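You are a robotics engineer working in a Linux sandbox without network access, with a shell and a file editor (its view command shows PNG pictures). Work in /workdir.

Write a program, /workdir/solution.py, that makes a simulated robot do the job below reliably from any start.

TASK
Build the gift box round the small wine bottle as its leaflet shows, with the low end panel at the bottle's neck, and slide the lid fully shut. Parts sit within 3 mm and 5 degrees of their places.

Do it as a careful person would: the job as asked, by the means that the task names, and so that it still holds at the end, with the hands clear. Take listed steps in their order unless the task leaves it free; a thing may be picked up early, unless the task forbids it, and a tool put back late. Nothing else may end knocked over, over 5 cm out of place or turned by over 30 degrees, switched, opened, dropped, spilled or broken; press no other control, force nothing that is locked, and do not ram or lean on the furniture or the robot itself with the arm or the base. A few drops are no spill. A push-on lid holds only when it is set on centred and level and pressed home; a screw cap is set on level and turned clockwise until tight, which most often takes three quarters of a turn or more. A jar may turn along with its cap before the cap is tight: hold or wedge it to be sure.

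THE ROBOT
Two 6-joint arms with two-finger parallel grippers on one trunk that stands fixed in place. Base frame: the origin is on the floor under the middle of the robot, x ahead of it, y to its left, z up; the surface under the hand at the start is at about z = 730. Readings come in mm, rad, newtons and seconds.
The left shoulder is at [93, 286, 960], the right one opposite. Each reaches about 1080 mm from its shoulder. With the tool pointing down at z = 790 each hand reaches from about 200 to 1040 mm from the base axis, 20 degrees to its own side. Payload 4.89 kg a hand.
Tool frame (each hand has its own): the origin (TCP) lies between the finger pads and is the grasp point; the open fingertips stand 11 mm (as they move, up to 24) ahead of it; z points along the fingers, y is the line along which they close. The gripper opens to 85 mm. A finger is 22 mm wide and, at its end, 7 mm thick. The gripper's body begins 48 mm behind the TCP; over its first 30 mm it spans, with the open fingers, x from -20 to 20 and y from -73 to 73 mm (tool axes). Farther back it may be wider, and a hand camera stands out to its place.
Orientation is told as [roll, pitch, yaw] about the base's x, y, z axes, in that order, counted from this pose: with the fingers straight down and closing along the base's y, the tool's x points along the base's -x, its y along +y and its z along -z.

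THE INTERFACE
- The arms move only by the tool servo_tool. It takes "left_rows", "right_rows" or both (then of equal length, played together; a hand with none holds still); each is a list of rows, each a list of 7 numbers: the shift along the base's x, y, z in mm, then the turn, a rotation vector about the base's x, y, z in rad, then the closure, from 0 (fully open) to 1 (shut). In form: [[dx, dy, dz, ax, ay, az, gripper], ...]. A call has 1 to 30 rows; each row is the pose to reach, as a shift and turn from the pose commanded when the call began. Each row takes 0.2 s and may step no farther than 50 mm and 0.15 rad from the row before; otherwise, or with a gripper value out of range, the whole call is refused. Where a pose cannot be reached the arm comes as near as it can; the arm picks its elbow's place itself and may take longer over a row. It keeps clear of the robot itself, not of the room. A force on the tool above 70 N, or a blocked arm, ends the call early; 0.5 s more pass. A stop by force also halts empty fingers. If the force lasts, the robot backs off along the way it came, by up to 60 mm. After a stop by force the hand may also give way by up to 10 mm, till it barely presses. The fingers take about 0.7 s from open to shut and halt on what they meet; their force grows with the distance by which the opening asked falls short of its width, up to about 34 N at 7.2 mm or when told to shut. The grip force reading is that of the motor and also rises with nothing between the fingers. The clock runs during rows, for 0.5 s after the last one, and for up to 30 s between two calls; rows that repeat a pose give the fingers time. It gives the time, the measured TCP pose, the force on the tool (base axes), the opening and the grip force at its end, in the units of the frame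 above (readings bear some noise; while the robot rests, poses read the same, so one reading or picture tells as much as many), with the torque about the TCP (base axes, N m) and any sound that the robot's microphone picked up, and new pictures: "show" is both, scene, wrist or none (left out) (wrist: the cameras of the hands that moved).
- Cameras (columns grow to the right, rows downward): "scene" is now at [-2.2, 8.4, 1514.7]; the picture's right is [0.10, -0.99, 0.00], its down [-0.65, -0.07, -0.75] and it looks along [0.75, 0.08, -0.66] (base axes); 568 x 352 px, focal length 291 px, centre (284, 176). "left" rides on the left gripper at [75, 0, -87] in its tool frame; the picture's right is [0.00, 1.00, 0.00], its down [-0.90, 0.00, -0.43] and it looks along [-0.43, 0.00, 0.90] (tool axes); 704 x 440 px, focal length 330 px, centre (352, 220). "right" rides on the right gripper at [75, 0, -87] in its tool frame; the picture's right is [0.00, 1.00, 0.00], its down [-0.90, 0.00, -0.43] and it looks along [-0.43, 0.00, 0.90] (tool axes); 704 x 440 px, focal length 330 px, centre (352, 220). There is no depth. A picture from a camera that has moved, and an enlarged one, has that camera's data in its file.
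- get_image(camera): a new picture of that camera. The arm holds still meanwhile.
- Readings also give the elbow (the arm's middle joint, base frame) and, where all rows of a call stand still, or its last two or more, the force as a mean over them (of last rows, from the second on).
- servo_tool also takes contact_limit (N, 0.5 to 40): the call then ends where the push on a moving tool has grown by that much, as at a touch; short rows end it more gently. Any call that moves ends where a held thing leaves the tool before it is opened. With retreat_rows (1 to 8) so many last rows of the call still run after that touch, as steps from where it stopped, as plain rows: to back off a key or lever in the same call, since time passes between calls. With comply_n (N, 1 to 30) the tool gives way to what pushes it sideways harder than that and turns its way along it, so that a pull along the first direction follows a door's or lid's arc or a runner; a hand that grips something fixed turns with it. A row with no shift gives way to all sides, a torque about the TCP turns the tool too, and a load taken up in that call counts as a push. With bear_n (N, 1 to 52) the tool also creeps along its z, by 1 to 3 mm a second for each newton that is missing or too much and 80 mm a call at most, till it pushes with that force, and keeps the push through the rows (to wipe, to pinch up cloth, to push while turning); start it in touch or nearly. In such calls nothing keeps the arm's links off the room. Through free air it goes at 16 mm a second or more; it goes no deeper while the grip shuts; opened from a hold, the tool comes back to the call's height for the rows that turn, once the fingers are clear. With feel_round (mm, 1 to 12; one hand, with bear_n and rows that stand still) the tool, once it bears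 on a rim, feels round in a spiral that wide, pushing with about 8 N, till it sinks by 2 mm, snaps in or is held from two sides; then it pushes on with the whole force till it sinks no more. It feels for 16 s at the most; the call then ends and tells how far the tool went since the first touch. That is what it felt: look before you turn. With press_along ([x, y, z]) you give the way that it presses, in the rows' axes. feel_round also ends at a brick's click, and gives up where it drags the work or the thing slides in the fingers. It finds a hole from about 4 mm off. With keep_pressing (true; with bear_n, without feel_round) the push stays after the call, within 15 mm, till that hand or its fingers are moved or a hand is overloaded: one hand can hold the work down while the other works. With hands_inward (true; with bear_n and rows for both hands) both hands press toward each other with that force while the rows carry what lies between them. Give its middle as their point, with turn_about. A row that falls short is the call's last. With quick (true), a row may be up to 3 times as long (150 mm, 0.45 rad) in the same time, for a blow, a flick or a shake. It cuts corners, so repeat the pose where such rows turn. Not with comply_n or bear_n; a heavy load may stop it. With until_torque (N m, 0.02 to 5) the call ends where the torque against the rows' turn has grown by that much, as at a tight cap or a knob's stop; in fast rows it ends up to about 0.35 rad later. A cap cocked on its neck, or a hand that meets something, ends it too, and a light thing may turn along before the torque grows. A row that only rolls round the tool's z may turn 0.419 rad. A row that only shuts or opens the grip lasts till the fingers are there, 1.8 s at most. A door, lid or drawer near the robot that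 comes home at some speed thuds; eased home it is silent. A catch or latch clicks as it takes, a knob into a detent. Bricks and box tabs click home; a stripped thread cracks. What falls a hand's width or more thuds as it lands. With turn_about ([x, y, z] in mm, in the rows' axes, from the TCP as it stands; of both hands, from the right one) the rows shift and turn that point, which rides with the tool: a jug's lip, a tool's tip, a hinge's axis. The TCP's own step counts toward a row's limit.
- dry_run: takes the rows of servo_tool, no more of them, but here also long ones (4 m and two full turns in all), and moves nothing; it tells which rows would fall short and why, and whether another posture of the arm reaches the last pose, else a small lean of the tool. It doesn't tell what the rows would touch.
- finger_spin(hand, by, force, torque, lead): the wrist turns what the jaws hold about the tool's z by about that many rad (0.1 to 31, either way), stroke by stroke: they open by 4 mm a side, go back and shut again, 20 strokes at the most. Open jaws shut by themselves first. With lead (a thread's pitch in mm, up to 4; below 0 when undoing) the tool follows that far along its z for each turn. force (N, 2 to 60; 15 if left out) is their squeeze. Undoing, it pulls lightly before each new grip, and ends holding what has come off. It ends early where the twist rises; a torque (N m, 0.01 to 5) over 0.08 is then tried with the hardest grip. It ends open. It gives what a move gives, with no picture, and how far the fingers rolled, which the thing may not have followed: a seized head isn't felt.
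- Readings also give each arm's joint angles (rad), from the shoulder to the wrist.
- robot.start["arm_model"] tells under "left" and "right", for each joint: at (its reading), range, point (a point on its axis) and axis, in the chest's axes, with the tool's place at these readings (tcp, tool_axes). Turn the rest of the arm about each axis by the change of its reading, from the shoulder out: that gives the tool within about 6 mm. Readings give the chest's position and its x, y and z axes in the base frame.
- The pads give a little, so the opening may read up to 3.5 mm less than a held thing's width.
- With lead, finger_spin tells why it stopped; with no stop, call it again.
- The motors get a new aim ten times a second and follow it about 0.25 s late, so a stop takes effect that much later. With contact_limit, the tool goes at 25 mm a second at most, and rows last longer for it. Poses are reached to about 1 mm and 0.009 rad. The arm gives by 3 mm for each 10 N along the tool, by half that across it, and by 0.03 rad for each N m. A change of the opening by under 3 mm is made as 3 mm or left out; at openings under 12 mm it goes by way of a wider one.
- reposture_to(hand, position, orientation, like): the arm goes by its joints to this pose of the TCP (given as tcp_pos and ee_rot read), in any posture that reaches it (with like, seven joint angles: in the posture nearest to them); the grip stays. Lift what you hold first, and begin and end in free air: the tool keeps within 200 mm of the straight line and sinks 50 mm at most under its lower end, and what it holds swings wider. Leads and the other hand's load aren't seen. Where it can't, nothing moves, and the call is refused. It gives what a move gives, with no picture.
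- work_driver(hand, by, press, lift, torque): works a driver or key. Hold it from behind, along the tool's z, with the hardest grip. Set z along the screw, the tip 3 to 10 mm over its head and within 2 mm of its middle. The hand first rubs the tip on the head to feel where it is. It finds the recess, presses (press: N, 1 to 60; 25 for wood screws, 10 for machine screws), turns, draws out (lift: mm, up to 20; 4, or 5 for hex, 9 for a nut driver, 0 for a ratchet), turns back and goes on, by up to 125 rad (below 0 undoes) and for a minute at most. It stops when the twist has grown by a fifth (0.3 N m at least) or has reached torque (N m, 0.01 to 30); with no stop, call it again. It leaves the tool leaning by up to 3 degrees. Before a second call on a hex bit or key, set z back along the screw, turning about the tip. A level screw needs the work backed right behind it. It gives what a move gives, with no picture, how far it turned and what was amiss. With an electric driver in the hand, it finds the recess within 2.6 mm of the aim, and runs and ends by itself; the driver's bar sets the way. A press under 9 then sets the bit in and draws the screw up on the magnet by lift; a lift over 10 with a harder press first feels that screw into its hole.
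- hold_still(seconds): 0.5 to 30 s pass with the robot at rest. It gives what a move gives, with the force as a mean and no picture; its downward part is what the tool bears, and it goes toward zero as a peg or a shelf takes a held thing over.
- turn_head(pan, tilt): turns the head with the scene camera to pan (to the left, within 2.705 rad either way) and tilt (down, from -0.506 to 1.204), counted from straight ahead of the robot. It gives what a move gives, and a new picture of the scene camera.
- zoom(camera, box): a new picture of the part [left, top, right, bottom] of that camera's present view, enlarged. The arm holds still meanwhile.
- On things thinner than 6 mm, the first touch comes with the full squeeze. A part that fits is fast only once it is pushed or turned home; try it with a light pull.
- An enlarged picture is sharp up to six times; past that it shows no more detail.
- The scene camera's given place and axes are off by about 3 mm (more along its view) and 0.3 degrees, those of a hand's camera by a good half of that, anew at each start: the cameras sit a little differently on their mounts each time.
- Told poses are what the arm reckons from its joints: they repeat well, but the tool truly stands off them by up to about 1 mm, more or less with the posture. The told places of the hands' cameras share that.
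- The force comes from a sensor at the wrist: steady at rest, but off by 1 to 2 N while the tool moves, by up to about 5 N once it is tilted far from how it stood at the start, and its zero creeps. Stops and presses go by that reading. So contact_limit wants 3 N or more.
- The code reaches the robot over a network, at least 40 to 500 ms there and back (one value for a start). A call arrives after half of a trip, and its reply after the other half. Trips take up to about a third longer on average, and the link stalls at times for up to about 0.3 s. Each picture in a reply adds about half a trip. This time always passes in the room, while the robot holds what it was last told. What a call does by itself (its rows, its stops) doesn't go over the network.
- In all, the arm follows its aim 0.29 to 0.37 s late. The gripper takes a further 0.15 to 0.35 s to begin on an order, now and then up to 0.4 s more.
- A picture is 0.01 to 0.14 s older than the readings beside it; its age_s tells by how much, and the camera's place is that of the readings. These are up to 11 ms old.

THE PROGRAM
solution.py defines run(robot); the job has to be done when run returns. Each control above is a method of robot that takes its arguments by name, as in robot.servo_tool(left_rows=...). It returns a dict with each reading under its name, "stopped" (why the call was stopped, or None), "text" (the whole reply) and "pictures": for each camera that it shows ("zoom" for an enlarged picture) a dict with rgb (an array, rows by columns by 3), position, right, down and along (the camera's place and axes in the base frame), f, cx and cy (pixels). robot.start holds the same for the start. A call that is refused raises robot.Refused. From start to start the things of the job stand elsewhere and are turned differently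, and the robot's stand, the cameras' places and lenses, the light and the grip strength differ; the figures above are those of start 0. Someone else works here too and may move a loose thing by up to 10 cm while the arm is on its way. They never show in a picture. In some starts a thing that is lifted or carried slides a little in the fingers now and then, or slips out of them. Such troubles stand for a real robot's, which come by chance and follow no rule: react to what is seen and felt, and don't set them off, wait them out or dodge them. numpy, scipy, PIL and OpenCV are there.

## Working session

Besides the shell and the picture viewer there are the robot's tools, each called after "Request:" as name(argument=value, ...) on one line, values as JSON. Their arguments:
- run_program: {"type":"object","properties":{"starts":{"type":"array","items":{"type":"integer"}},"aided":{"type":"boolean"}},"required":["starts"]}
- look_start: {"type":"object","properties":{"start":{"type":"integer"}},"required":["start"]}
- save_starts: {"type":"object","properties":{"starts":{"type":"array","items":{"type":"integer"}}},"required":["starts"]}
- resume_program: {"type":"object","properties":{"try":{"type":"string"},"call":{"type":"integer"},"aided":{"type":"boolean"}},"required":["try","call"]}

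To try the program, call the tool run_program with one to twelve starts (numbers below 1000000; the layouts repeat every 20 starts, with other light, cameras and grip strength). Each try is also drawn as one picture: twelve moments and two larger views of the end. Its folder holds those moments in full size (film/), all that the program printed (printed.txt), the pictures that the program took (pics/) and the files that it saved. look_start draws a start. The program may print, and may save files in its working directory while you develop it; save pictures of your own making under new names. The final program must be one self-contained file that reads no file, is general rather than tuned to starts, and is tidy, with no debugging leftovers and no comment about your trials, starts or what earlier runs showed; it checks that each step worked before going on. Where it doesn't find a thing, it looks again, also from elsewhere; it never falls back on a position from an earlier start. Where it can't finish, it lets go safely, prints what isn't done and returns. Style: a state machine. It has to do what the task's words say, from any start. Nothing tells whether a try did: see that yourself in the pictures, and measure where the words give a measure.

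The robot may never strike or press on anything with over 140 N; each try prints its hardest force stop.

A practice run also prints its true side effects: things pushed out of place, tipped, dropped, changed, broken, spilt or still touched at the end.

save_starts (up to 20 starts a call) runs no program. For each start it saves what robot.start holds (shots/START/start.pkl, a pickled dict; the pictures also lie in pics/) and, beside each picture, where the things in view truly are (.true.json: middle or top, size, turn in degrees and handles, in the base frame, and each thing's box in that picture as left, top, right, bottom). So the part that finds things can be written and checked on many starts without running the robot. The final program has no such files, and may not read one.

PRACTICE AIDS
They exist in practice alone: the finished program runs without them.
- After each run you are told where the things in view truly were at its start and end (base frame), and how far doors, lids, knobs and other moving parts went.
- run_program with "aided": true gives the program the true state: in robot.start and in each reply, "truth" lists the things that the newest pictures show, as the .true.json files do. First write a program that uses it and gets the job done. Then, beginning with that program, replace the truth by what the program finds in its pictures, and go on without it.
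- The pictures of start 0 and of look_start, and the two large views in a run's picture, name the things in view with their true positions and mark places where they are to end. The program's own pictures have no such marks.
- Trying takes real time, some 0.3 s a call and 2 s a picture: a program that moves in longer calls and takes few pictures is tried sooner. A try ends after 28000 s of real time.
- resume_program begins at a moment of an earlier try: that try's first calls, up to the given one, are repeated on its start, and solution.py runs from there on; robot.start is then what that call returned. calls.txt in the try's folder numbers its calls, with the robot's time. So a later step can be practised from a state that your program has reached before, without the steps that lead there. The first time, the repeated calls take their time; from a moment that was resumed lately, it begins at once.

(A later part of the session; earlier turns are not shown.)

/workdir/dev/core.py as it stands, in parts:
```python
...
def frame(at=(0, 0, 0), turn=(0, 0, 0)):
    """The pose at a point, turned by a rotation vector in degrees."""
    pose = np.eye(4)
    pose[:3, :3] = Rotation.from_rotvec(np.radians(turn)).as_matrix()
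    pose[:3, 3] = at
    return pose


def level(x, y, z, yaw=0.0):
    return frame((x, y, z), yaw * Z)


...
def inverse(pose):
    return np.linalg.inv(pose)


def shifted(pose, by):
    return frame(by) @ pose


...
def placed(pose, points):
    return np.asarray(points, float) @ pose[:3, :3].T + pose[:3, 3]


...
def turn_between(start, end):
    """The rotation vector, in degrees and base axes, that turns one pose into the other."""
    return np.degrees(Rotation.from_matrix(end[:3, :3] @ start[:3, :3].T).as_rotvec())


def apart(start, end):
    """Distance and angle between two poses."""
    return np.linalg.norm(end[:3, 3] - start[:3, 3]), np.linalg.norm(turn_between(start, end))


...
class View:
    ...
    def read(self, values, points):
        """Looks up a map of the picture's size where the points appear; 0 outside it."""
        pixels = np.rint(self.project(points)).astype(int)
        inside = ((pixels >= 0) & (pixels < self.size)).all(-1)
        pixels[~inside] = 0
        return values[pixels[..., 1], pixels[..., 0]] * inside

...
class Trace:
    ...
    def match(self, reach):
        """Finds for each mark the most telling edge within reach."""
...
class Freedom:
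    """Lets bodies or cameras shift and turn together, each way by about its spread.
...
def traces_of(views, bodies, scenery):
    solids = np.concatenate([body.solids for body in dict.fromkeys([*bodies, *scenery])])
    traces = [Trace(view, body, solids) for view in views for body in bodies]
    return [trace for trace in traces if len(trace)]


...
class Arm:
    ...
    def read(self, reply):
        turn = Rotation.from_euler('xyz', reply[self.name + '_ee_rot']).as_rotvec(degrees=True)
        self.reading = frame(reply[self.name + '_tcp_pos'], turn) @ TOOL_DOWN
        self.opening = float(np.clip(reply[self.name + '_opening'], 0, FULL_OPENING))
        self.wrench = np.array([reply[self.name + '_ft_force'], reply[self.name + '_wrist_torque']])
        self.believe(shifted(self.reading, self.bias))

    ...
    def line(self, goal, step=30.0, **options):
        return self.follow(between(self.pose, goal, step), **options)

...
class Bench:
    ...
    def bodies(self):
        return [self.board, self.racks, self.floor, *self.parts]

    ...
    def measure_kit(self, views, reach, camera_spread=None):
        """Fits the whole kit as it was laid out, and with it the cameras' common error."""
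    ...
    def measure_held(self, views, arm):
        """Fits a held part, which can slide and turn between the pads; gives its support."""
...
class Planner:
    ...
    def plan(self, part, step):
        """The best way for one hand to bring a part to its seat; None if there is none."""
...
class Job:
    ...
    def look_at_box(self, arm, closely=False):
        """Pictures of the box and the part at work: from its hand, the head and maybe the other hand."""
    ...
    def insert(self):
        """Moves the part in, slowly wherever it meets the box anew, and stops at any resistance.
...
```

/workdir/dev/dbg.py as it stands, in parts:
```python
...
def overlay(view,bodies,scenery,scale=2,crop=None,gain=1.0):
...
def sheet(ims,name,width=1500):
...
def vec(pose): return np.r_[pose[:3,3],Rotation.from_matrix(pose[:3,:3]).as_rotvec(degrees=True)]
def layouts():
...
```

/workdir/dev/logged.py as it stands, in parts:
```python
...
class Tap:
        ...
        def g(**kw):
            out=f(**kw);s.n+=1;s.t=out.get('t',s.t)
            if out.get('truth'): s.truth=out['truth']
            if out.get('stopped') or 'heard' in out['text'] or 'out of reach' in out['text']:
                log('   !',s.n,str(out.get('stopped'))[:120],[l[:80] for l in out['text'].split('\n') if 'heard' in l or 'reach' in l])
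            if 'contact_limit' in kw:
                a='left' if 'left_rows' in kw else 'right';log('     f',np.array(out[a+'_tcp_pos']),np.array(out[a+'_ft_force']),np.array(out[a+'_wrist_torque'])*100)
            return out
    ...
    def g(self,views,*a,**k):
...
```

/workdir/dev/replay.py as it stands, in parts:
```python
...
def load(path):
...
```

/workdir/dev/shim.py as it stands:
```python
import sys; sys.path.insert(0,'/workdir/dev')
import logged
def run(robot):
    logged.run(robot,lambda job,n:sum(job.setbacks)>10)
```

```bash
cd /workdir && cat > solution.py <<'E'
import sys; sys.path.insert(0,'/workdir/dev')
import logged
from dbg import *
def stop(job,n):
    if n!='insert': return False
    arm=job.plan.arm;part=arm.load;g=arm.pose.copy();log=logged.log;robot=arm.robot
    top=shifted(g,-20.5*Z);arm.line(top,5.0);first=True
    for d,bear,w in [((0,0),6,3),((1,0),6,3),((-3,0),6,3),((-1,2),6,3),((1,-2),6,3),((.5,1),3,3),((-2.5,-1),3,3),((1.5,1.5),3,4)]:
        p=shifted(top,(*d,0));arm.line(p,2.0);t0=robot.t
        r=robot.servo_tool(**{arm.name+'_rows':[[0,0,0,0,0,0,1]]*3},show='none',bear_n=bear,feel_round=w,press_along=[0,0,-1]);arm.read(r)
        if first: print(r['text'][:900]);first=False
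        q=arm.pose.copy();f=r[arm.name+'_ft_force']
        arm.line(shifted(arm.pose,(top[2,3]+3-arm.pose[2,3])*Z),3.0)
        v=job.look_at_box(arm);h=arm.hold;job.bench.measure_held(v,arm)
        print(d,bear,'t',round(r['t']-t0,1),'at',np.round(q[:3,3]-g[:3,3]+(0,0,29.5),1),'f',f,'box',np.round(job.bench.floor.pose[:2,3],1),'slip',np.round(apart(h,arm.hold),1),str(r['stopped'])[:200])
    return True
def run(robot):
    logged.run(robot,stop,cp='/workdir/runs/021_start26/cp71.pkl')
E
```

```text
(no output)
```

Request:
resume_program(try="021_start26", call=71)

```text
start 26: the program ran to its end; ended at 250 s after 51 calls; force stops 0; side effects: gift post3 is still touched; picture: runs/024_start26/film.png
truly, at the start (base frame, mm): grooved walnut corner post middle [655.0, -295.0, 790.0], turned 0.0 degrees; grooved walnut corner post middle [655.0, -345.0, 790.0], turned -90.0 degrees; grooved walnut corner post middle [655.0, -395.0, 790.0], turned -90.0 degrees; grooved walnut corner post middle [655.0, -445.0, 790.0], turned -180.0 degrees; railed side panel middle [786.0, 220.0, 785.0], turned -90.0 degrees; railed side panel middle [841.0, 220.0, 785.0], turned -90.0 degrees; tall end panel middle [725.0, 156.0, 785.0], turned -90.0 degrees; low end panel middle [725.0, 284.0, 779.0], turned -90.0 degrees; bottle neck cradle middle [670.0, 156.0, 766.0], turned -90.0 degrees; bottle foot cradle middle [622.0, 377.0, 734.0], turned 19.0 degrees; small wine bottle middle [877.0, -497.0, 840.0], turned -54.0 degrees; small sliding lid middle [765.0, -366.0, 769.0], turned -90.0 degrees; teal kit board middle [770.0, -80.0, 748.0], turned -90.0 degrees
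truly, at the end (base frame, mm): grooved walnut corner post middle [840.0, -188.0, 790.0], turned 91.0 degrees; grooved walnut corner post middle [836.0, 28.0, 790.0], turned -179.0 degrees; grooved walnut corner post middle [732.0, 25.0, 790.0], turned -89.0 degrees; grooved walnut corner post middle [735.0, -190.0, 801.0], turned 0.0 degrees; railed side panel middle [786.0, 220.0, 785.0], turned -90.0 degrees; railed side panel middle [841.0, 220.0, 785.0], turned -90.0 degrees; tall end panel middle [725.0, 156.0, 785.0], turned -90.0 degrees; low end panel middle [725.0, 284.0, 779.0], turned -90.0 degrees; bottle neck cradle middle [670.0, 156.0, 766.0], turned -90.0 degrees; bottle foot cradle middle [622.0, 377.0, 734.0], turned 19.0 degrees; small wine bottle middle [877.0, -497.0, 840.0], turned -54.0 degrees; small sliding lid middle [765.0, -366.0, 769.0], turned -90.0 degrees; mortised gift box floor middle [786.0, -81.0, 749.0], turned -89.0 degrees; teal kit board middle [770.0, -80.0, 748.0], turned -90.0 degrees; ice pail leaflet middle [1039.0, -305.0, 863.0], turned -90.0 degrees; gift box leaflet middle [1039.0, 145.0, 863.0], turned -90.0 degrees
ee_rot: [0.003, 0.003, 0.436]
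left_ft_force: [0.5, 0.6, 0.0]
left_mean force: [0.59, 0.54, -0.01]
left_wrist_torque: [-0.07, 0.08, 0.0]
left_opening: 85.2
left_finger_force: 0.1
left_joint angles: [-0.712, 0.052, 0.0, 1.703, 1.754, 1.574, -0.276]
left_elbow: [82.1, 429.0, 1384.0]
right_tcp_pos: [734.3, -188.5, 829.3]
right_ee_rot: [-0.011, 0.003, -1.569]
right_ft_force: [0.0, -0.1, 0.3]
right_mean force: [-0.67, -0.22, 3.6]
right_wrist_torque: [0.04, 0.01, 0.01]
right_opening: 18.0
right_finger_force: 24.8
right_joint angles: [0.14, 0.698, 0.0, 1.447, 2.136, 1.567, 1.709]
right_elbow: [330.1, -375.0, 1285.2]
right joints allow a turn about the tool's z of: [1.222, -4.712]
the right tool went since the first touch: [0.3, -0.3, -5.5]
chest position: [0.0, 0.1, 960.0]
chest axes: [[1.0, 0.0, 0.0], [0.0, 1.0, 0.0], [0.0, 0.0, 1.0]]
head pan,
(0, 0) 6 t 2.9 at [0.7 0.  0.4] f [0.0, -0.1, 0.3] box [783.8 -79.2] slip [0.2 0.2] stopped in row 3 (right hand): it sank and bears again, or is held from two sides; the commanded pose is now the measured one
(1, 0) 6 t 3.9 at [ 1.2 -0.5 -0.1] f [0.3, -0.2, 0.8] box [784.4 -79.5] slip [0.  0.1] stopped in row 3 (right hand): it sank and bears again, or is held from two sides; the commanded pose is now the measured one
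(-3, 0) 6 t 7.3 at [-0.6  0.4  0.5] f [0.5, -0.6, 0.9] box [784.  -79.5] slip [0.5 0.4] stopped in row 3 (right hand): it sank and bears again, or is held from two sides; the commanded pose is now the measured one
(-1, 2) 6 t 4.5 at [-0.1  0.8  0.2] f [0.5, 0.1, 0.8] box [783.4 -79.5] slip [0.2 0.2] stopped in row 3 (right hand): it sank and bears again, or is held from two sides; the commanded pose is now the measured one
(1, -2) 6 t 6.9 at [-1.3  0.4  0.4] f [0.5, -0.6, 0.7] box [783.1 -80.3] slip [0.3 0.3] stopped in row 3 (right hand): it sank and bears again, or is held from two sides; the commanded pose is now the measured one
(0.5, 1) 3 t 16.5 at [-0.   0.6  0.3] f [0.5, -0.4, 0.3] box [783.2 -81.5] slip [0.7 0.6] stopped in row 3 (right hand): it sank and bears again, or is held from two sides; the commanded pose is now the measured one
(-2.5, -1) 3 t 4.8 at [-1.6 -0.7  0.4] f [0.4, 0.1, 0.5] box [782.7 -81.8] slip [0.2 0.2] stopped in row 3 (right hand): it sank and bears again, or is held from two sides; the commanded pose is now the measured one
(1.5, 1.5) 3 t 17.5 at [ 1.7 -1.3  6.2] f [2.0, 1.6, 2.5] box [785.1 -81. ] slip [0.4 0.5] None
setbacks [0, 0, 0, 0, 0, 0, 0, 0, 0, 0, 0, 0, 0] real 310
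```

```bash
cd /workdir/dev && cp shim.py ../solution.py; cat > /tmp/p6.py <<'E'
import sys; sys.path.insert(0,'/workdir/dev')
from replay import *
ims=[]
for f in ('021_start28/m037_held','021_start28/m044_held','021_start26/m018_held','021_start26/m020_held'):
    views,b,args=load('/workdir/runs/'+f+'.pkl');v=views[2];part=b.bodies[args[0]]
    print(f,v.eye,v.pose[:3,2],sum(map(len,traces_of([v],b.box,b.bodies))))
    ims.append(overlay(v,b.box+[part,b.board,b.racks],b.bodies,1.05,None,1.2))
sheet(ims,'/tmp/a.png',1500)
E
python3 /tmp/p6.py
```

```text
021_start28/m037_held [543.4  86.8 926.5] [ 1.  -0.1  0. ] 481
021_start28/m044_held [548.5  -4.3 909.8] [1.  0.2 0.1] 408
021_start26/m018_held [511.3  10.1 836.9] [ 0.7 -0.7  0.1] 424
021_start26/m020_held [512.5  10.1 839.1] [ 0.7 -0.7  0.1] 413
```

View /tmp/a.png

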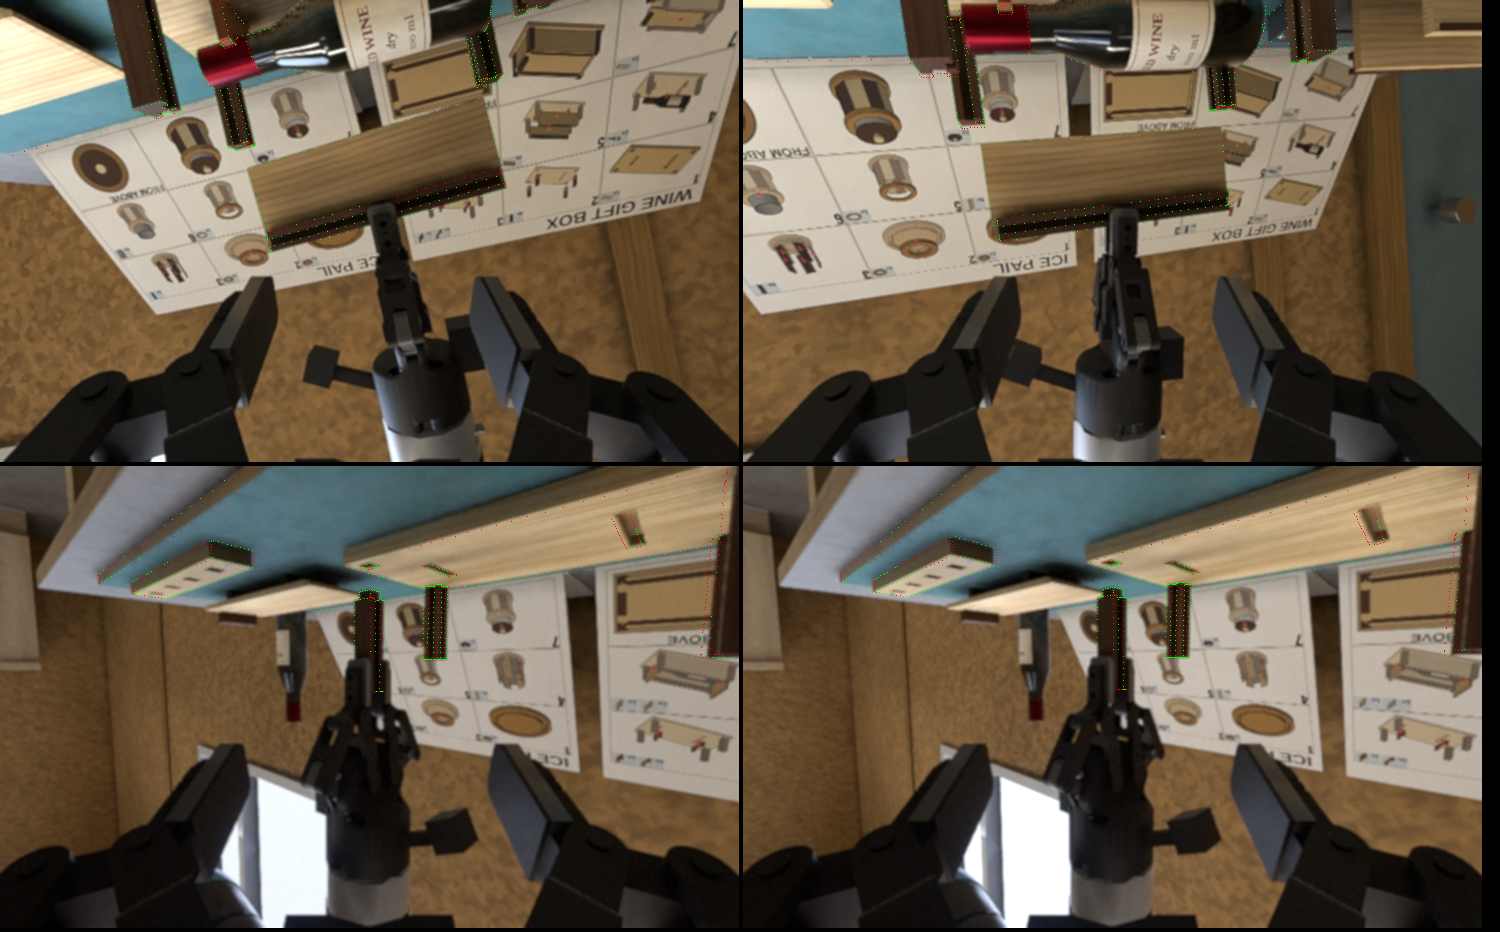

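```bash
cd /workdir/dev && cat > /tmp/p7.py <<'E'
import sys; sys.path.insert(0,'/workdir/dev')
from replay import *
from scipy.optimize import least_squares
np.set_printoptions(precision=2,suppress=True,linewidth=200)
for run in sorted(glob.glob('/workdir/runs/021_*')):
  for m in ('m002','m003'):
    views,b,args=load(f'{run}/{m}_kit.pkl')
    b.measure_kit(views,12.0,(3,3,4,.4,.4,.4))
    feats=[b.floor]+[p for p in b.parts if p.kind in(POST,LID,LOW_PANEL)]+[b.racks]
    for v in views: fit([v],feats,b.bodies,[Freedom([v],(3,3,3,.5,.5,.5))],(3,2,2))
    D=[]
    for i,v in enumerate(views):
        for t in traces_of([v],feats,b.bodies):
            t.match(2);k=t.strength>.3
            D.append((i,placed(t.body.pose,t.points[k]),t.found[k],t.across[k]))
    def res(x,mode):
        out=[]
        for i,P,F,A in D:
            v=views[i];pose=v.pose@frame(x[5+6*i:8+6*i],x[8+6*i:11+6*i]);l=(P-pose[:3,3])@pose[:3,:3];u=l[:,:2]/l[:,2:]
            u=u*(1+mode*x[1]/100*(u**2).sum(1))[:,None]
            out.append(((v.centre+mode*x[2:4]+v.focal*(1+x[0]/100)*u-F)*A).sum(1)+x[4])
        return np.concatenate(out+[x*.01])
    o=[least_squares(res,np.zeros(5+6*len(views)),args=(mode,),loss='soft_l1',f_scale=.3) for mode in (0,1)]
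    print(run[-7:],m,round(views[0].focal,1),'f%',o[0].x[0].round(2),'| f,k1,cx,cy',o[1].x[:4],'rms',np.median(np.abs(o[0].fun)).round(3),np.median(np.abs(o[1].fun)).round(3))
E
python3 /tmp/p7.py
```

```text
start20 m002 329.7 f% 0.76 | f,k1,cx,cy [ 0.19 -0.07  2.02 -1.87] rms 0.29 0.287
start20 m003 329.7 f% 0.06 | f,k1,cx,cy [ 0.27 -0.11  0.17  0.82] rms 0.236 0.239
start21 m002 329.7 f% 0.65 | f,k1,cx,cy [ 0.33 -0.19  0.86 -0.88] rms 0.277 0.278
start21 m003 329.7 f% 0.25 | f,k1,cx,cy [ 0.78 -0.28  0.41  1.69] rms 0.267 0.275
start23 m002 329.7 f% 0.51 | f,k1,cx,cy [-0.27 -0.19  1.86 -2.31] rms 0.274 0.27
start23 m003 329.7 f% 0.35 | f,k1,cx,cy [ 0.79 -0.05  0.39  1.36] rms 0.244 0.244
start24 m002 329.7 f% 0.62 | f,k1,cx,cy [ 0.39 -0.02  0.98 -0.74] rms 0.267 0.271
start24 m003 329.7 f% 0.16 | f,k1,cx,cy [ 0.57 -0.3   0.78  1.43] rms 0.221 0.222
start26 m002 329.7 f% 0.95 | f,k1,cx,cy [ 1.01  0.32 -0.59  0.23] rms 0.251 0.251
start26 m003 329.7 f% 0.24 | f,k1,cx,cy [ 0.32 -0.27  0.61  0.51] rms 0.268 0.258
start28 m002 329.7 f% 0.13 | f,k1,cx,cy [-0.42  0.04  1.03 -1.79] rms 0.241 0.238
start28 m003 329.7 f% 0.37 | f,k1,cx,cy [ 0.98 -0.26  0.46  2.33] rms 0.268 0.265
start29 m002 329.7 f% 0.48 | f,k1,cx,cy [ 0.23 -0.13  1.2  -0.88] rms 0.261 0.263
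start29 m003 329.7 f% 0.28 | f,k1,cx,cy [ 1.08 -0.45  1.22  2.6 ] rms 0.294 0.289
start30 m002 329.7 f% 0.17 | f,k1,cx,cy [-0.36 -0.16  0.8  -1.61] rms 0.272 0.269
start30 m003 329.7 f% 0.03 | f,k1,cx,cy [ 0.29 -0.23  0.36  0.84] rms 0.266 0.266
```

```bash
cd /workdir/dev && cat > /tmp/p8.py <<'E'
import sys; sys.path.insert(0,'/workdir/dev')
from replay import *
np.set_printoptions(precision=1,suppress=True,linewidth=200)
L=layouts()
for s in (28,30,23):
  run=f'/workdir/runs/021_start{s}'
  for m in ('m002','m003'):
    views,b,args=load(f'{run}/{m}_kit.pkl');told=[v.pose.copy() for v in views]
    mo=b.measure_kit(views,12.0,(3,3,4,.4,.4,.4))
    feats=[b.floor]+[p for p in b.parts if p.kind in(POST,LID,LOW_PANEL)]+[b.racks]
    T=level(*L[s%20]['K'])@inverse(b.floor.pose)
    print(s,m,'mount',vec(mo)*[1,1,1,10,10,10],'kit err',b.floor.pose[:3,3]-L[s%20]['K'])
    for v,t in zip(views,told):
        c=v.pose.copy();fit([v],feats,b.bodies,[Freedom([v],(3,3,3,.5,.5,.5))],(3,2,2,2))
        print('    resid(base)',v.pose[:3,3]-c[:3,3],turn_between(c,v.pose)*10,' true mount',vec(inverse(t)@T@v.pose)*[1,1,1,10,10,10],'axis',v.pose[:3,2])
E
python3 /tmp/p8.py
```

```text
28 m002 mount [-2.1  1.3 -6.8  1.   1.3 -1.7] kit err [1.  0.3 4.1]
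    resid(base) [ 1.   0.3 -0.4] [-0.7  1.6 -0.3]  true mount [-1.9 -0.6 -2.7  2.2 -0.7 -0.4] axis [ 0.4 -0.2 -0.9]
    resid(base) [ 0.6 -1.3  0.1] [2.2 1.3 0.1]  true mount [-2.6 -1.8 -3.8  0.1  2.8  0.8] axis [ 0.3  0.3 -0.9]
    resid(base) [ 0.8  0.4 -0.9] [-1.   1.7 -0.3]  true mount [-2.  -1.  -2.3 -0.4 -0.9 -0.5] axis [-0.1 -0.4 -0.9]
    resid(base) [ 2.2  1.1 -1.3] [-2.7  2.5 -1.2]  true mount [-0.4 -1.1 -1.7  2.7 -3.1 -1.6] axis [ 0.6 -0.2 -0.8]
28 m003 mount [-1.6  0.4 -3.9 -1.1 -1.8  3.7] kit err [ 1.1 -1.2  3.4]
    resid(base) [ 1.2 -2.1 -0.1] [3.3 2.5 0.7]  true mount [-2.9 -1.5 -0.9 -0.9  3.9  1.3] axis [ 0.4  0.2 -0.9]
    resid(base) [-0.1 -1.6  0.2] [ 3.2  0.2 -1. ]  true mount [-0.9 -1.  -1.1 -4.2 -1.3  0.7] axis [-0.1  0.4 -0.9]
    resid(base) [ 0.8  0.2 -0.3] [-0.3  1.3 -0.2]  true mount [-1.3 -2.3 -1.1 -0.3 -1.2 -0.1] axis [ 0.3 -0.3 -0.9]
    resid(base) [-0.2 -0.  -0.5] [ 0.3 -0.6 -0.3]  true mount [-1.7 -2.  -0.8 -1.8  0.6  0.9] axis [ 0.6  0.3 -0.8]
30 m002 mount [-0.9 -0.8  4.4 -0.8  0.8  0.9] kit err [ 0.9 -1.3 -4.8]
    resid(base) [-0.1 -0.7  1.2] [ 2.4 -0.2 -0.1]  true mount [-1.2  2.2 -1.   0.   3.3  1.4] axis [ 0.6 -0.3 -0.8]
    resid(base) [ 0.5 -1.   0.5] [1.5 0.8 0.6]  true mount [-2.   1.6 -0.2 -1.8  3.1  0.1] axis [ 0.5  0.2 -0.8]
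    resid(base) [ 0.8 -0.5 -0.7] [-0.1  1.4 -0.5]  true mount [-0.4  0.7  0.5 -0.9  0.1 -0.5] axis [ 0.1 -0.5 -0.8]
    resid(base) [ 1.4  1.3 -1.1] [-2.9  1.6 -0.6]  true mount [ 1.2  1.   1.2 -0.1 -1.1 -1.8] axis [ 0.6 -0.2 -0.8]
30 m003 mount [ 0.5 -0.9  5.8 -0.4  2.3  3.8] kit err [ 1.4 -0.6 -3.1]
    resid(base) [ 0.9 -1.1  0. ] [1.8 1.6 0.8]  true mount [0.3 0.6 2.9 0.2 4.7 4.6] axis [ 0.6  0.3 -0.8]
    resid(base) [-0.4 -1.9 -0.6] [ 4.1 -0.5 -0.4]  true mount [ 1.8 -0.2  2.8 -4.1  0.5  4.2] axis [ 0.1  0.5 -0.8]
    resid(base) [ 1.8 -0.4  0.6] [ 0.8  4.  -0. ]  true mount [ 1.8  1.   2.9  2.9 -0.   3.2] axis [ 0.5 -0.2 -0.8]
    resid(base) [ 0.2  0.  -0.4] [ 0.5  0.2 -0.3]  true mount [ 1.5  0.2  3.2 -0.3  2.7  4.3] axis [ 0.6  0.2 -0.8]
23 m002 mount [-0.7  1.4 -6.9 -0.3  3.4 -1.8] kit err [-0.3  0.4  3.4]
    resid(base) [ 0.4 -0.9  0.3] [ 1.6  1.  -0. ]  true mount [-1.1  1.1 -3.6  1.3  3.   1.8] axis [ 0.4 -0.2 -0.9]
    resid(base) [ 0.4 -0.8 -0.1] [1.4 0.4 0.6]  true mount [-1.5 -0.5 -3.9 -1.2  3.3  1.3] axis [ 0.3  0.3 -0.9]
    resid(base) [ 0.3 -0.5 -0.5] [ 0.4  0.5 -0. ]  true mount [ 0.5  0.4 -3.   0.1  1.4  1.1] axis [-0.1 -0.4 -0.9]
    resid(base) [ 1.4  0.8 -0.8] [-2.   1.7 -0.4]  true mount [ 1.4  0.6 -2.1  1.  -0.8 -0.3] axis [ 0.6 -0.1 -0.8]
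23 m003 mount [-0.1 -0.4  0.8 -1.5 -1.8  1.5] kit err [ 1.1 -0.7  0.4]
    resid(base) [ 1.  -1.7  0. ] [2.6 1.7 0.8]  true mount [-0.9 -1.3  0.8 -1.7  1.8  1. ] axis [ 0.3  0.3 -0.9]
    resid(base) [-0.8 -1.5  0.1] [ 2.6 -1.2 -0.6]  true mount [ 1.8 -0.6  1.1 -3.4 -3.6  0. ] axis [-0.2  0.4 -0.9]
    resid(base) [ 1.1  0.1 -0.6] [-0.5  2.1 -0.4]  true mount [ 0.4 -1.3  1.5 -0.1 -3.   0.1] axis [ 0.3 -0.3 -0.9]
    resid(base) [-0.3  0.2 -0.7] [ 0.2 -0.9 -0.2]  true mount [ 0.9 -1.5  1.3 -2.3 -1.4  0.5] axis [ 0.6  0.3 -0.8]
```

```bash
cd /workdir/dev; wc -l src/*.py; cat src/a_geometry.py; cat src/b_models.py
```

```text
  159 src/a_geometry.py
  233 src/b_models.py
  239 src/c_vision.py
  219 src/d_arm.py
  243 src/e_bench.py
  258 src/f_planner.py
  393 src/g_job.py
 1744 total
"""Builds the wine gift box round its bottle, in the order of the leaflet, and slides the lid shut.

Every thing has a model made of boxes and edges. The edges are fitted to the pictures to tell
where it is; the boxes tell what hides it and what a hand would run into. Lengths are in mm,
angles in degrees unless they are named as rad, poses are 4 x 4 matrices in the base frame.
"""
import contextlib
import functools
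import itertools
from dataclasses import dataclass

import cv2
import numpy as np
from scipy.spatial.transform import Rotation

X, Y, Z = np.eye(3)


# ---------------------------------------------------------------------------- poses and boxes

def frame(at=(0, 0, 0), turn=(0, 0, 0)):
    """The pose at a point, turned by a rotation vector in degrees."""
    pose = np.eye(4)
    pose[:3, :3] = Rotation.from_rotvec(np.radians(turn)).as_matrix()
    pose[:3, 3] = at
    return pose


def level(x, y, z, yaw=0.0):
    return frame((x, y, z), yaw * Z)


def from_axes(x, y, z, at):
    return np.vstack([np.column_stack([x, y, z, at]), [0, 0, 0, 1]])


def inverse(pose):
    return np.linalg.inv(pose)


def shifted(pose, by):
    return frame(by) @ pose


def backed(pose, by):
    """A tool pose drawn back along its fingers."""
    return pose @ frame(-by * Z)


def placed(pose, points):
    return np.asarray(points, float) @ pose[:3, :3].T + pose[:3, 3]


def unit(vectors):
    vectors = np.asarray(vectors, float)
    return vectors / np.maximum(np.linalg.norm(vectors, axis=-1, keepdims=True), 1e-9)


def cross(a, b):
    """The cross product of two single vectors, much faster than numpy's."""
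    return np.array([a[1] * b[2] - a[2] * b[1], a[2] * b[0] - a[0] * b[2], a[0] * b[1] - a[1] * b[0]])


def turn_between(start, end):
    """The rotation vector, in degrees and base axes, that turns one pose into the other."""
    return np.degrees(Rotation.from_matrix(end[:3, :3] @ start[:3, :3].T).as_rotvec())


def apart(start, end):
    """Distance and angle between two poses."""
    return np.linalg.norm(end[:3, 3] - start[:3, 3]), np.linalg.norm(turn_between(start, end))


def is_near(first, second, distance, angle):
    return np.all(np.less(apart(first, second), (distance, angle)))


def angle_between(a, b):
    return np.degrees(np.arccos(np.clip(unit(a) @ unit(b), -1, 1)))


def heading(direction):
    return np.degrees(np.arctan2(direction[1], direction[0]))


def blend(start, end, share, extra_turns=0):
    """A pose on the way between two others; the turn about the vertical may go the long way."""
    whole = Rotation.from_matrix(end[:3, :3] @ start[:3, :3].T)
    quat = whole.as_quat(canonical=True)
    twist = np.degrees(2 * np.arctan2(quat[2], quat[3]))
    swing = turn_between(start, frame(turn=-twist * Z) @ end)
    pose = frame(turn=share * (twist + 360 * extra_turns) * Z) @ frame(turn=share * swing) @ start
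    pose[:3, 3] = start[:3, 3] + share * (end[:3, 3] - start[:3, 3])
    return pose


def boxes(*spans):
    """Boxes from (x0, x1, y0, y1, z0, z1). Each is five rows: its axes, middle and half size."""
    spans = np.reshape(spans, (-1, 3, 2)).astype(float)
    axes = np.tile(np.eye(3), (len(spans), 1, 1))
    half = np.abs(spans[..., 1] - spans[..., 0]) / 2
    return np.concatenate([axes, spans.mean(2)[:, None], half[:, None]], 1)


def beam(start, end, across, width, depth):
    """A box from one point to another, `width` wide along the direction `across`."""
    start, end = np.asarray(start, float), np.asarray(end, float)
    along = unit(end - start)
    third = unit(cross(along, across))
    half = np.array([np.linalg.norm(end - start), width, depth]) / 2
    return np.array([[along, cross(third, along), third, (start + end) / 2, half]])


def placed_boxes(pose, group):
    moved = group.copy()
    moved[:, :4] = group[:, :4] @ pose[:3, :3].T
    moved[:, 3] += pose[:3, 3]
    return moved


def grown(group, by):
    bigger = group.copy()
    bigger[:, 4] += by
    return bigger


def corners(group):
    signs = np.array(list(itertools.product((-1, 1), repeat=3)))
    return group[:, None, 3] + (signs * group[:, None, 4]) @ group[:, :3]


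def clearance(first, second):
    """The least gap between two groups of boxes, by separating axes; at most 60."""
    span = [np.einsum('nij,ni->nj', np.abs(g[:, :3]), g[:, 4]) for g in (first, second)]
    rough = np.abs(first[:, None, 3] - second[None, :, 3]) - span[0][:, None] - span[1][None]
    near = np.nonzero(rough.max(2) < 60)
    if not len(near[0]):
        return 60.0
    a, b = first[near[0]], second[near[1]]
    crossed = np.cross(a[:, :3, None], b[:, None, :3]).reshape(-1, 9, 3)
    axes = np.concatenate([a[:, :3], b[:, :3], unit(crossed)], 1)
    gaps = np.abs(np.einsum('nkj,nj->nk', axes, b[:, 3] - a[:, 3]))
    for g in (a, b):
        gaps -= np.einsum('nki,ni->nk', np.abs(axes @ g[:, :3].transpose(0, 2, 1)), g[:, 4])
    gaps[:, 6:][np.linalg.norm(crossed, axis=2) < 1e-3] = -np.inf
    return min(60.0, gaps.max(1).min())


def hidden(eye, points, group):
    """Which points have one of the boxes between them and the eye."""
    origin = np.einsum('mij,mj->mi', group[:, :3], eye - group[:, 3])
    rays = np.einsum('mij,nj->nmi', group[:, :3], points - eye)
    rays[np.abs(rays) < 1e-9] = 1e-9
    half = group[:, 4] - 0.4
    low, high = (-half - origin) / rays, (half - origin) / rays
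    enters, leaves = np.minimum(low, high).max(2), np.maximum(low, high).min(2)
    return ((enters < leaves) & (enters > 0) & (enters < 0.998)).any(1)


# ---------------------------------------------------------------------------- models of the things

def edge(start, end, normal_a, normal_b):
    """Marks along an edge. Each is four rows: point, direction, the normals of its two faces.

    Long edges are marked more thinly, so that they don't outvote the short ones.
    """
    length = np.linalg.norm(end - start)
    count = int(1.8 * np.sqrt(length))
    points = start + np.outer((np.arange(count) + 0.5) / count, end - start)
    return np.array([[point, (end - start) / length, normal_a, normal_b] for point in points])


def prism(outline, low, high, axes=(X, Y, Z)):
    """Marks on the outer edges of a counter-clockwise outline drawn out along the third axis."""
    ring = np.array(outline, float) @ np.array(axes[:2])
    up = axes[2]
    sides = unit(np.roll(ring, -1, 0) - ring)
    normal = np.cross(axes[0], axes[1])
    outward = np.cross(sides, normal)
    marks = []
    for k, (point, following) in enumerate(zip(ring, np.roll(ring, -1, 0))):
        marks.append(edge(point + low * up, following + low * up, outward[k], -up))
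        marks.append(edge(point + high * up, following + high * up, outward[k], up))
        if np.cross(sides[k - 1], sides[k]) @ normal > 0.6:
            marks.append(edge(point + low * up, point + high * up, outward[k - 1], outward[k]))
    return np.concatenate(marks)


def block(x0, x1, y0, y1, z0, z1):
    return prism([(x0, y0), (x1, y0), (x1, y1), (x0, y1)], z0, z1)


def rim(x, y, half_x, half_y):
    """Marks round a rectangle that is seen from above at z = 0."""
    marks = block(x - half_x, x + half_x, y - half_y, y + half_y, -10, 0)
    marks = marks[marks[:, 0, 2] == 0]
    marks[:, 2:] = Z
    return marks


class Shape:
    """A solid: `solids` are its boxes and `marks` lie on its edges."""

    def __init__(self, spans, marks=None):
        self.solids = boxes(*spans)
        self.marks = np.concatenate(marks or [block(*span) for span in spans])
        self.corners = corners(self.solids).reshape(-1, 3)
        self.middle = (self.corners.min(0) + self.corners.max(0)) / 2

    def marks_for(self, eye):
        """The marks that are turned to an eye, given in the shape's own frame."""
        sight = unit(eye - self.marks[:, 0])
        facing = np.einsum('nkj,nj->nk', self.marks[:, 2:], sight)
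        outline = (facing.max(1) > 0.02) & (facing.min(1) <= 0.02)
        return self.marks[outline | (facing.min(1) > 0.15)]


class BottleShape(Shape):
    """A solid of revolution about z, whose outline depends on where it is seen from."""
    PROFILE = np.array([(0, 26), (107, 26), (142, 13), (157, 13), (158, 13.3), (196, 13.3)])

    def __init__(self):
        spans = [(-a, a, -b, b, 0, 110) for a, b in ((26, 8), (8, 26), (22, 16), (16, 22))]
        spans += [(-17, 17, -17, 17, 110, 130), (-13, 13, -7, 7, 130, 196), (-7, 7, -13, 13, 130, 196)]
        rings = []
        for radius, z, end in ((26, 0, -Z), (13.3, 158, None), (13.3, 196, Z)):
            for angle in np.arange(0, 2 * np.pi, 2.5 / radius):
                out = np.cos(angle) * X + np.sin(angle) * Y
                rings.append([[radius * out + z * Z, np.cross(Z, out), out, out if end is None else end]])
        super().__init__(spans, rings)

    def marks_for(self, eye):
        z = np.arange(2.0, 195, 4.0)
        radius = np.interp(z, *self.PROFILE.T)
        slope = (np.interp(z + 2, *self.PROFILE.T) - np.interp(z - 2, *self.PROFILE.T)) / 4
        cosine = (radius + slope * (eye[2] - z)) / np.hypot(eye[0], eye[1])
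        z, radius, slope, cosine = (v[np.abs(cosine) < 0.95] for v in (z, radius, slope, cosine))
        marks = [super().marks_for(eye)]
        for side in (-1, 1):
            angle = np.arctan2(eye[1], eye[0]) + side * np.arccos(cosine)
            out = np.outer(np.cos(angle), X) + np.outer(np.sin(angle), Y)
            points = radius[:, None] * out + np.outer(z, Z)
            marks.append(np.stack([points, unit(slope[:, None] * out + Z), out, out], 1))
        return np.concatenate(marks)


def cradle_shape(half, height, radius):
    """A plate whose notch is an arc round the bottle's axis, which lies 40 above its foot."""
    limit = np.arccos((40 - height) / radius)
    arc = [(radius * np.sin(a), 40 - radius * np.cos(a)) for a in np.linspace(limit, -limit, 8)]
    outline = [(-half, 0), (half, 0), (half, height), *arc, (-half, height)]
    spans = [(-half, half, -4, 4, 0, 40 - radius)]
    spans += [(s * arc[0][0], s * half, -4, 4, 0, height) for s in (-1, 1)]
    spans += [(s * arc[2][0], s * half, -4, 4, 0, arc[2][1]) for s in (-1, 1)]
    return Shape(spans, [prism(outline, -4, 4, (X, Z, Y))])


def post_shape():
    """Grooves run down the +x and +y faces; z = 0 is the shoulder above the tenon."""
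    outline = [(-9, -9), (9, -9), (9, -3.3), (4.7, -3.3), (4.7, 3.3), (9, 3.3), (9, 9),
               (3.3, 9), (3.3, 4.7), (-3.3, 4.7), (-3.3, 9), (-9, 9)]
    tenon = (-6, 6, -6, 6, -7.5, 0)
    spans = [(-9, 4.7, -9, 4.7, 0, 76), (0, 9, -9, -3.3, 0, 76), (-9, -3.3, 0, 9, 0, 76),
             (3.3, 9, 3.3, 9, 0, 76), tenon]
    below = block(-6, 6, -6, 6, -7, 0)
    return Shape(spans, [prism(outline, 0, 76), below[below[:, 0, 2] < 0]])


def lid_shape():
    """The tapered nose is at -x and the handle at +x; z = 0 is the underside."""
    outline = [(-111, -40.5), (-107, -42.5), (111, -42.5), (111, 42.5), (-107, 42.5), (-111, 40.5)]
    plate = prism(outline, 0, 6)
    nose = plate[:, 0, 0] < -110
    plate[nose, 0, 2] = 1.2 + 0.6 * plate[nose, 0, 2]
    spans = [(-111, 111, -42.5, 42.5, 0, 6), (94.5, 110.5, -26, 26, 6, 22)]
    return Shape(spans, [plate, block(95, 110, -25.5, 25.5, 6, 21.5)])


@dataclass(frozen=True, eq=False)
class Kind:
    """A sort of part.

    spots: points inside it that show its material. ups: its axes that can point up when it
    lies loose. sites: where fingers can take it, best first, each the axis along which they
    close and the box between them. twins: turns about z that leave it as it was. lookalikes:
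    turns about z that change it only a little. entries: how far before its seat it meets the
    box, each time anew. pauses: how far before its seat it is looked at again. way_out: the
    floor's direction from which it comes. play: how far it may lie off its seat, along the
    floor's y and z.
    """
    name: str
    shape: Shape
    material: str
    spots: tuple
    ups: tuple
    sites: tuple
    twins: tuple = (0,)
    lookalikes: tuple = ()
    entries: tuple = (7.5,)
    pauses: tuple = ()
    way_out: tuple = (0, 0, 1)
    play: tuple = (0.4, 3.0)


def panel_kind(name, shape, half, height, face, twins):
    sites = [(1, (x - 11, x + 11, *face, height - 18, height)) for x in (0, -half / 2, half / 2)]
    sites += [(2, (x - 11, x + 11, -3, 3, 0, height)) for x in (0, -half / 2, half / 2)]
    spots = [(x * half, 0, z * height) for x in (0, -0.8, 0.8) for z in (0.45, 0.15, 0.7)]
    return Kind(name, shape, 'pine', tuple(spots), (Z, Y, -Y, -Z), tuple(sites), twins,
                entries=(76.0,), pauses=(70.0,))


# Plates have x along their length, y across their faces and z = 0 at their lower edge.
POST = Kind('corner post', post_shape(), 'walnut', tuple((0, 0, z) for z in (38, 8, 23, 53, 68)),
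            (X, -X, Y, -Y, Z, -Z),
            tuple((axis, (-9, 9, -9, 9, z, z + 30)) for z in (46, 23) for axis in (0, 1)),
            lookalikes=(90, 180, 270))
FOOT_CRADLE = Kind('foot cradle', cradle_shape(35, 27, 26.4), 'cherry',
                   ((0, 0, 7), (-15, 0, 8), (15, 0, 8), (-29, 0, 7), (29, 0, 7), (-29, 0, 20), (29, 0, 20)),
                   (Z, Y, -Z),
                   ((0, (-35, 35, -4, 4, 11, 27)), (0, (-35, 35, -4, 4, 0, 16)),
                    (1, (9, 31, -4, 4, 10, 21)), (1, (-31, -9, -4, 4, 10, 21))),
                   (0, 180))
NECK_CRADLE = Kind('neck cradle', cradle_shape(22, 37, 13.4), 'cherry',
                   ((0, 0, 15), (-16, 0, 7), (16, 0, 7), (-17, 0, 28), (17, 0, 28)), (Z, Y, -Z, X),
                   ((1, (-11, 11, -4, 4, 11, 29)), (0, (-22, 22, -4, 4, 15, 37))), (0, 180))
BOTTLE = Kind('bottle', BottleShape(), 'capsule', ((0, 0, 178), (0, 0, 166), (0, 0, 190)), (Z, Y),
              ((0, (-26, 26, -9, 9, 67, 89)), (0, (-26, 26, -9, 9, 82, 104))), tuple(range(0, 360, 10)),
              entries=(10.0,), play=(3.0, 3.0))
SIDE_PANEL = panel_kind('side panel', Shape([(-103, 103, -3, 3, 0, 76), (-98.6, 98.6, 3, 13, 71, 76),
                                             (-98.6, 98.6, 3, 13, 58.7, 64.7)]), 103, 76, (-3, 13), (0,))
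TALL_PANEL = panel_kind('tall end panel', Shape([(-47, 47, -3, 3, 0, 76)]), 47, 76, (-4, 4), (0, 180))
LOW_PANEL = panel_kind('low end panel', Shape([(-47, 47, -3, 3, 0, 64)]), 47, 64, (-3, 3), (0, 180))
LID = Kind('lid', lid_shape(), 'pine', tuple((x, y, 3) for x in (0, -90, 70) for y in (0, -30, 30)), (Z,),
           ((0, (94.5, 110.5, -11, 11, 7, 22)),),
           entries=(222.0, 204.0, 6.0), pauses=(180.0, 100.0, 25.0), way_out=(0, -1, 0), play=(3.0, 0.2))

# The box floor has z = 0 at its top and the bottle's foot towards +y.
FLOOR = Shape([(-67, 67, -123, 123, -14, 0)],
              [rim(0, 0, 67, 123), rim(0, 60, 35.2, 4.2), rim(0, -72, 22.2, 4.2)]
              + [rim(x, y, 6.2, 6.2) for x in (-52, 52) for y in (-108, 108)])

# The leaflet's steps, each with its part's seat in the floor's frame.
STEPS = [(POST, level(52, 108, 0, 180)), (POST, level(52, -108, 0, 90)),
         (POST, level(-52, 108, 0, -90)), (POST, level(-52, -108, 0, 0)),
         (FOOT_CRADLE, level(0, 60, -7.7)), (NECK_CRADLE, level(0, -72, -7.7)),
         (BOTTLE, frame((0, 98, 32), 90 * X)),
         (SIDE_PANEL, level(52, 0, 0, 90)), (SIDE_PANEL, level(-52, 0, 0, -90)),
         (TALL_PANEL, level(0, 108, 0)), (LOW_PANEL, level(0, -108, 0)),
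         (LID, level(0, -6, 64.8, -90))]

# The kit's frame is that of the floor as it is laid out on the board.
TABLE_HEIGHT, TABLE_TOP, BOARD_TOP = 730.0, -26.0, -14.0
BOARD = Shape([(-170, 140, -440, 440, TABLE_TOP, BOARD_TOP)])
RACK_SPANS = [(-148, -112, -395, -185, BOARD_TOP, 0), (-135, -84, 177, 423, BOARD_TOP, -1),
              (-84, 75, 177, 423, BOARD_TOP, 11)]
RACKS = Shape(RACK_SPANS + [(-56, 16, -385, -190, BOARD_TOP, 2)], [block(*span) for span in RACK_SPANS])
TABLE_AND_LEAFLETS = np.concatenate([boxes((-900, 900, -1200, 1200, -90, TABLE_TOP)),
                                     beam((161, 0, -28), (307, 0, 237), Y, 880, 8)])
RACKED = [(POST, level(-130, y, 0, yaw)) for y, yaw in ((-215, 0), (-265, -90), (-315, -90), (-365, 180))]
RACKED += [(NECK_CRADLE, level(-115, 236, -9, -90)), (SIDE_PANEL, level(50, 300, -9, -90)),
           (SIDE_PANEL, level(-5, 300, -9, -90)), (TALL_PANEL, level(-60, 236, -9, -90)),
           (LOW_PANEL, level(-60, 364, -9, -90)), (LID, level(-20, -286, 2, -90))]


class Body:
    """A shape at the pose where it is believed to be, with its material if that is the same all over."""

    def __init__(self, shape, pose, material=None):
        self.shape, self.pose, self.material = shape, pose, material

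    @property
    def solids(self):
        return placed_boxes(self.pose, self.shape.solids)

    @property
    def middle(self):
        return placed(self.pose, self.shape.middle)

    @property
    def corners(self):
        return placed(self.pose, self.shape.corners)


class Part(Body):
    """A part of the kit; `step` is the number of the step that built it in, if one has."""

    def __init__(self, kind, pose):
        super().__init__(kind.shape, pose, {BOTTLE: None, SIDE_PANEL: 'wood'}.get(kind, kind.material))
        self.kind, self.step = kind, None
```

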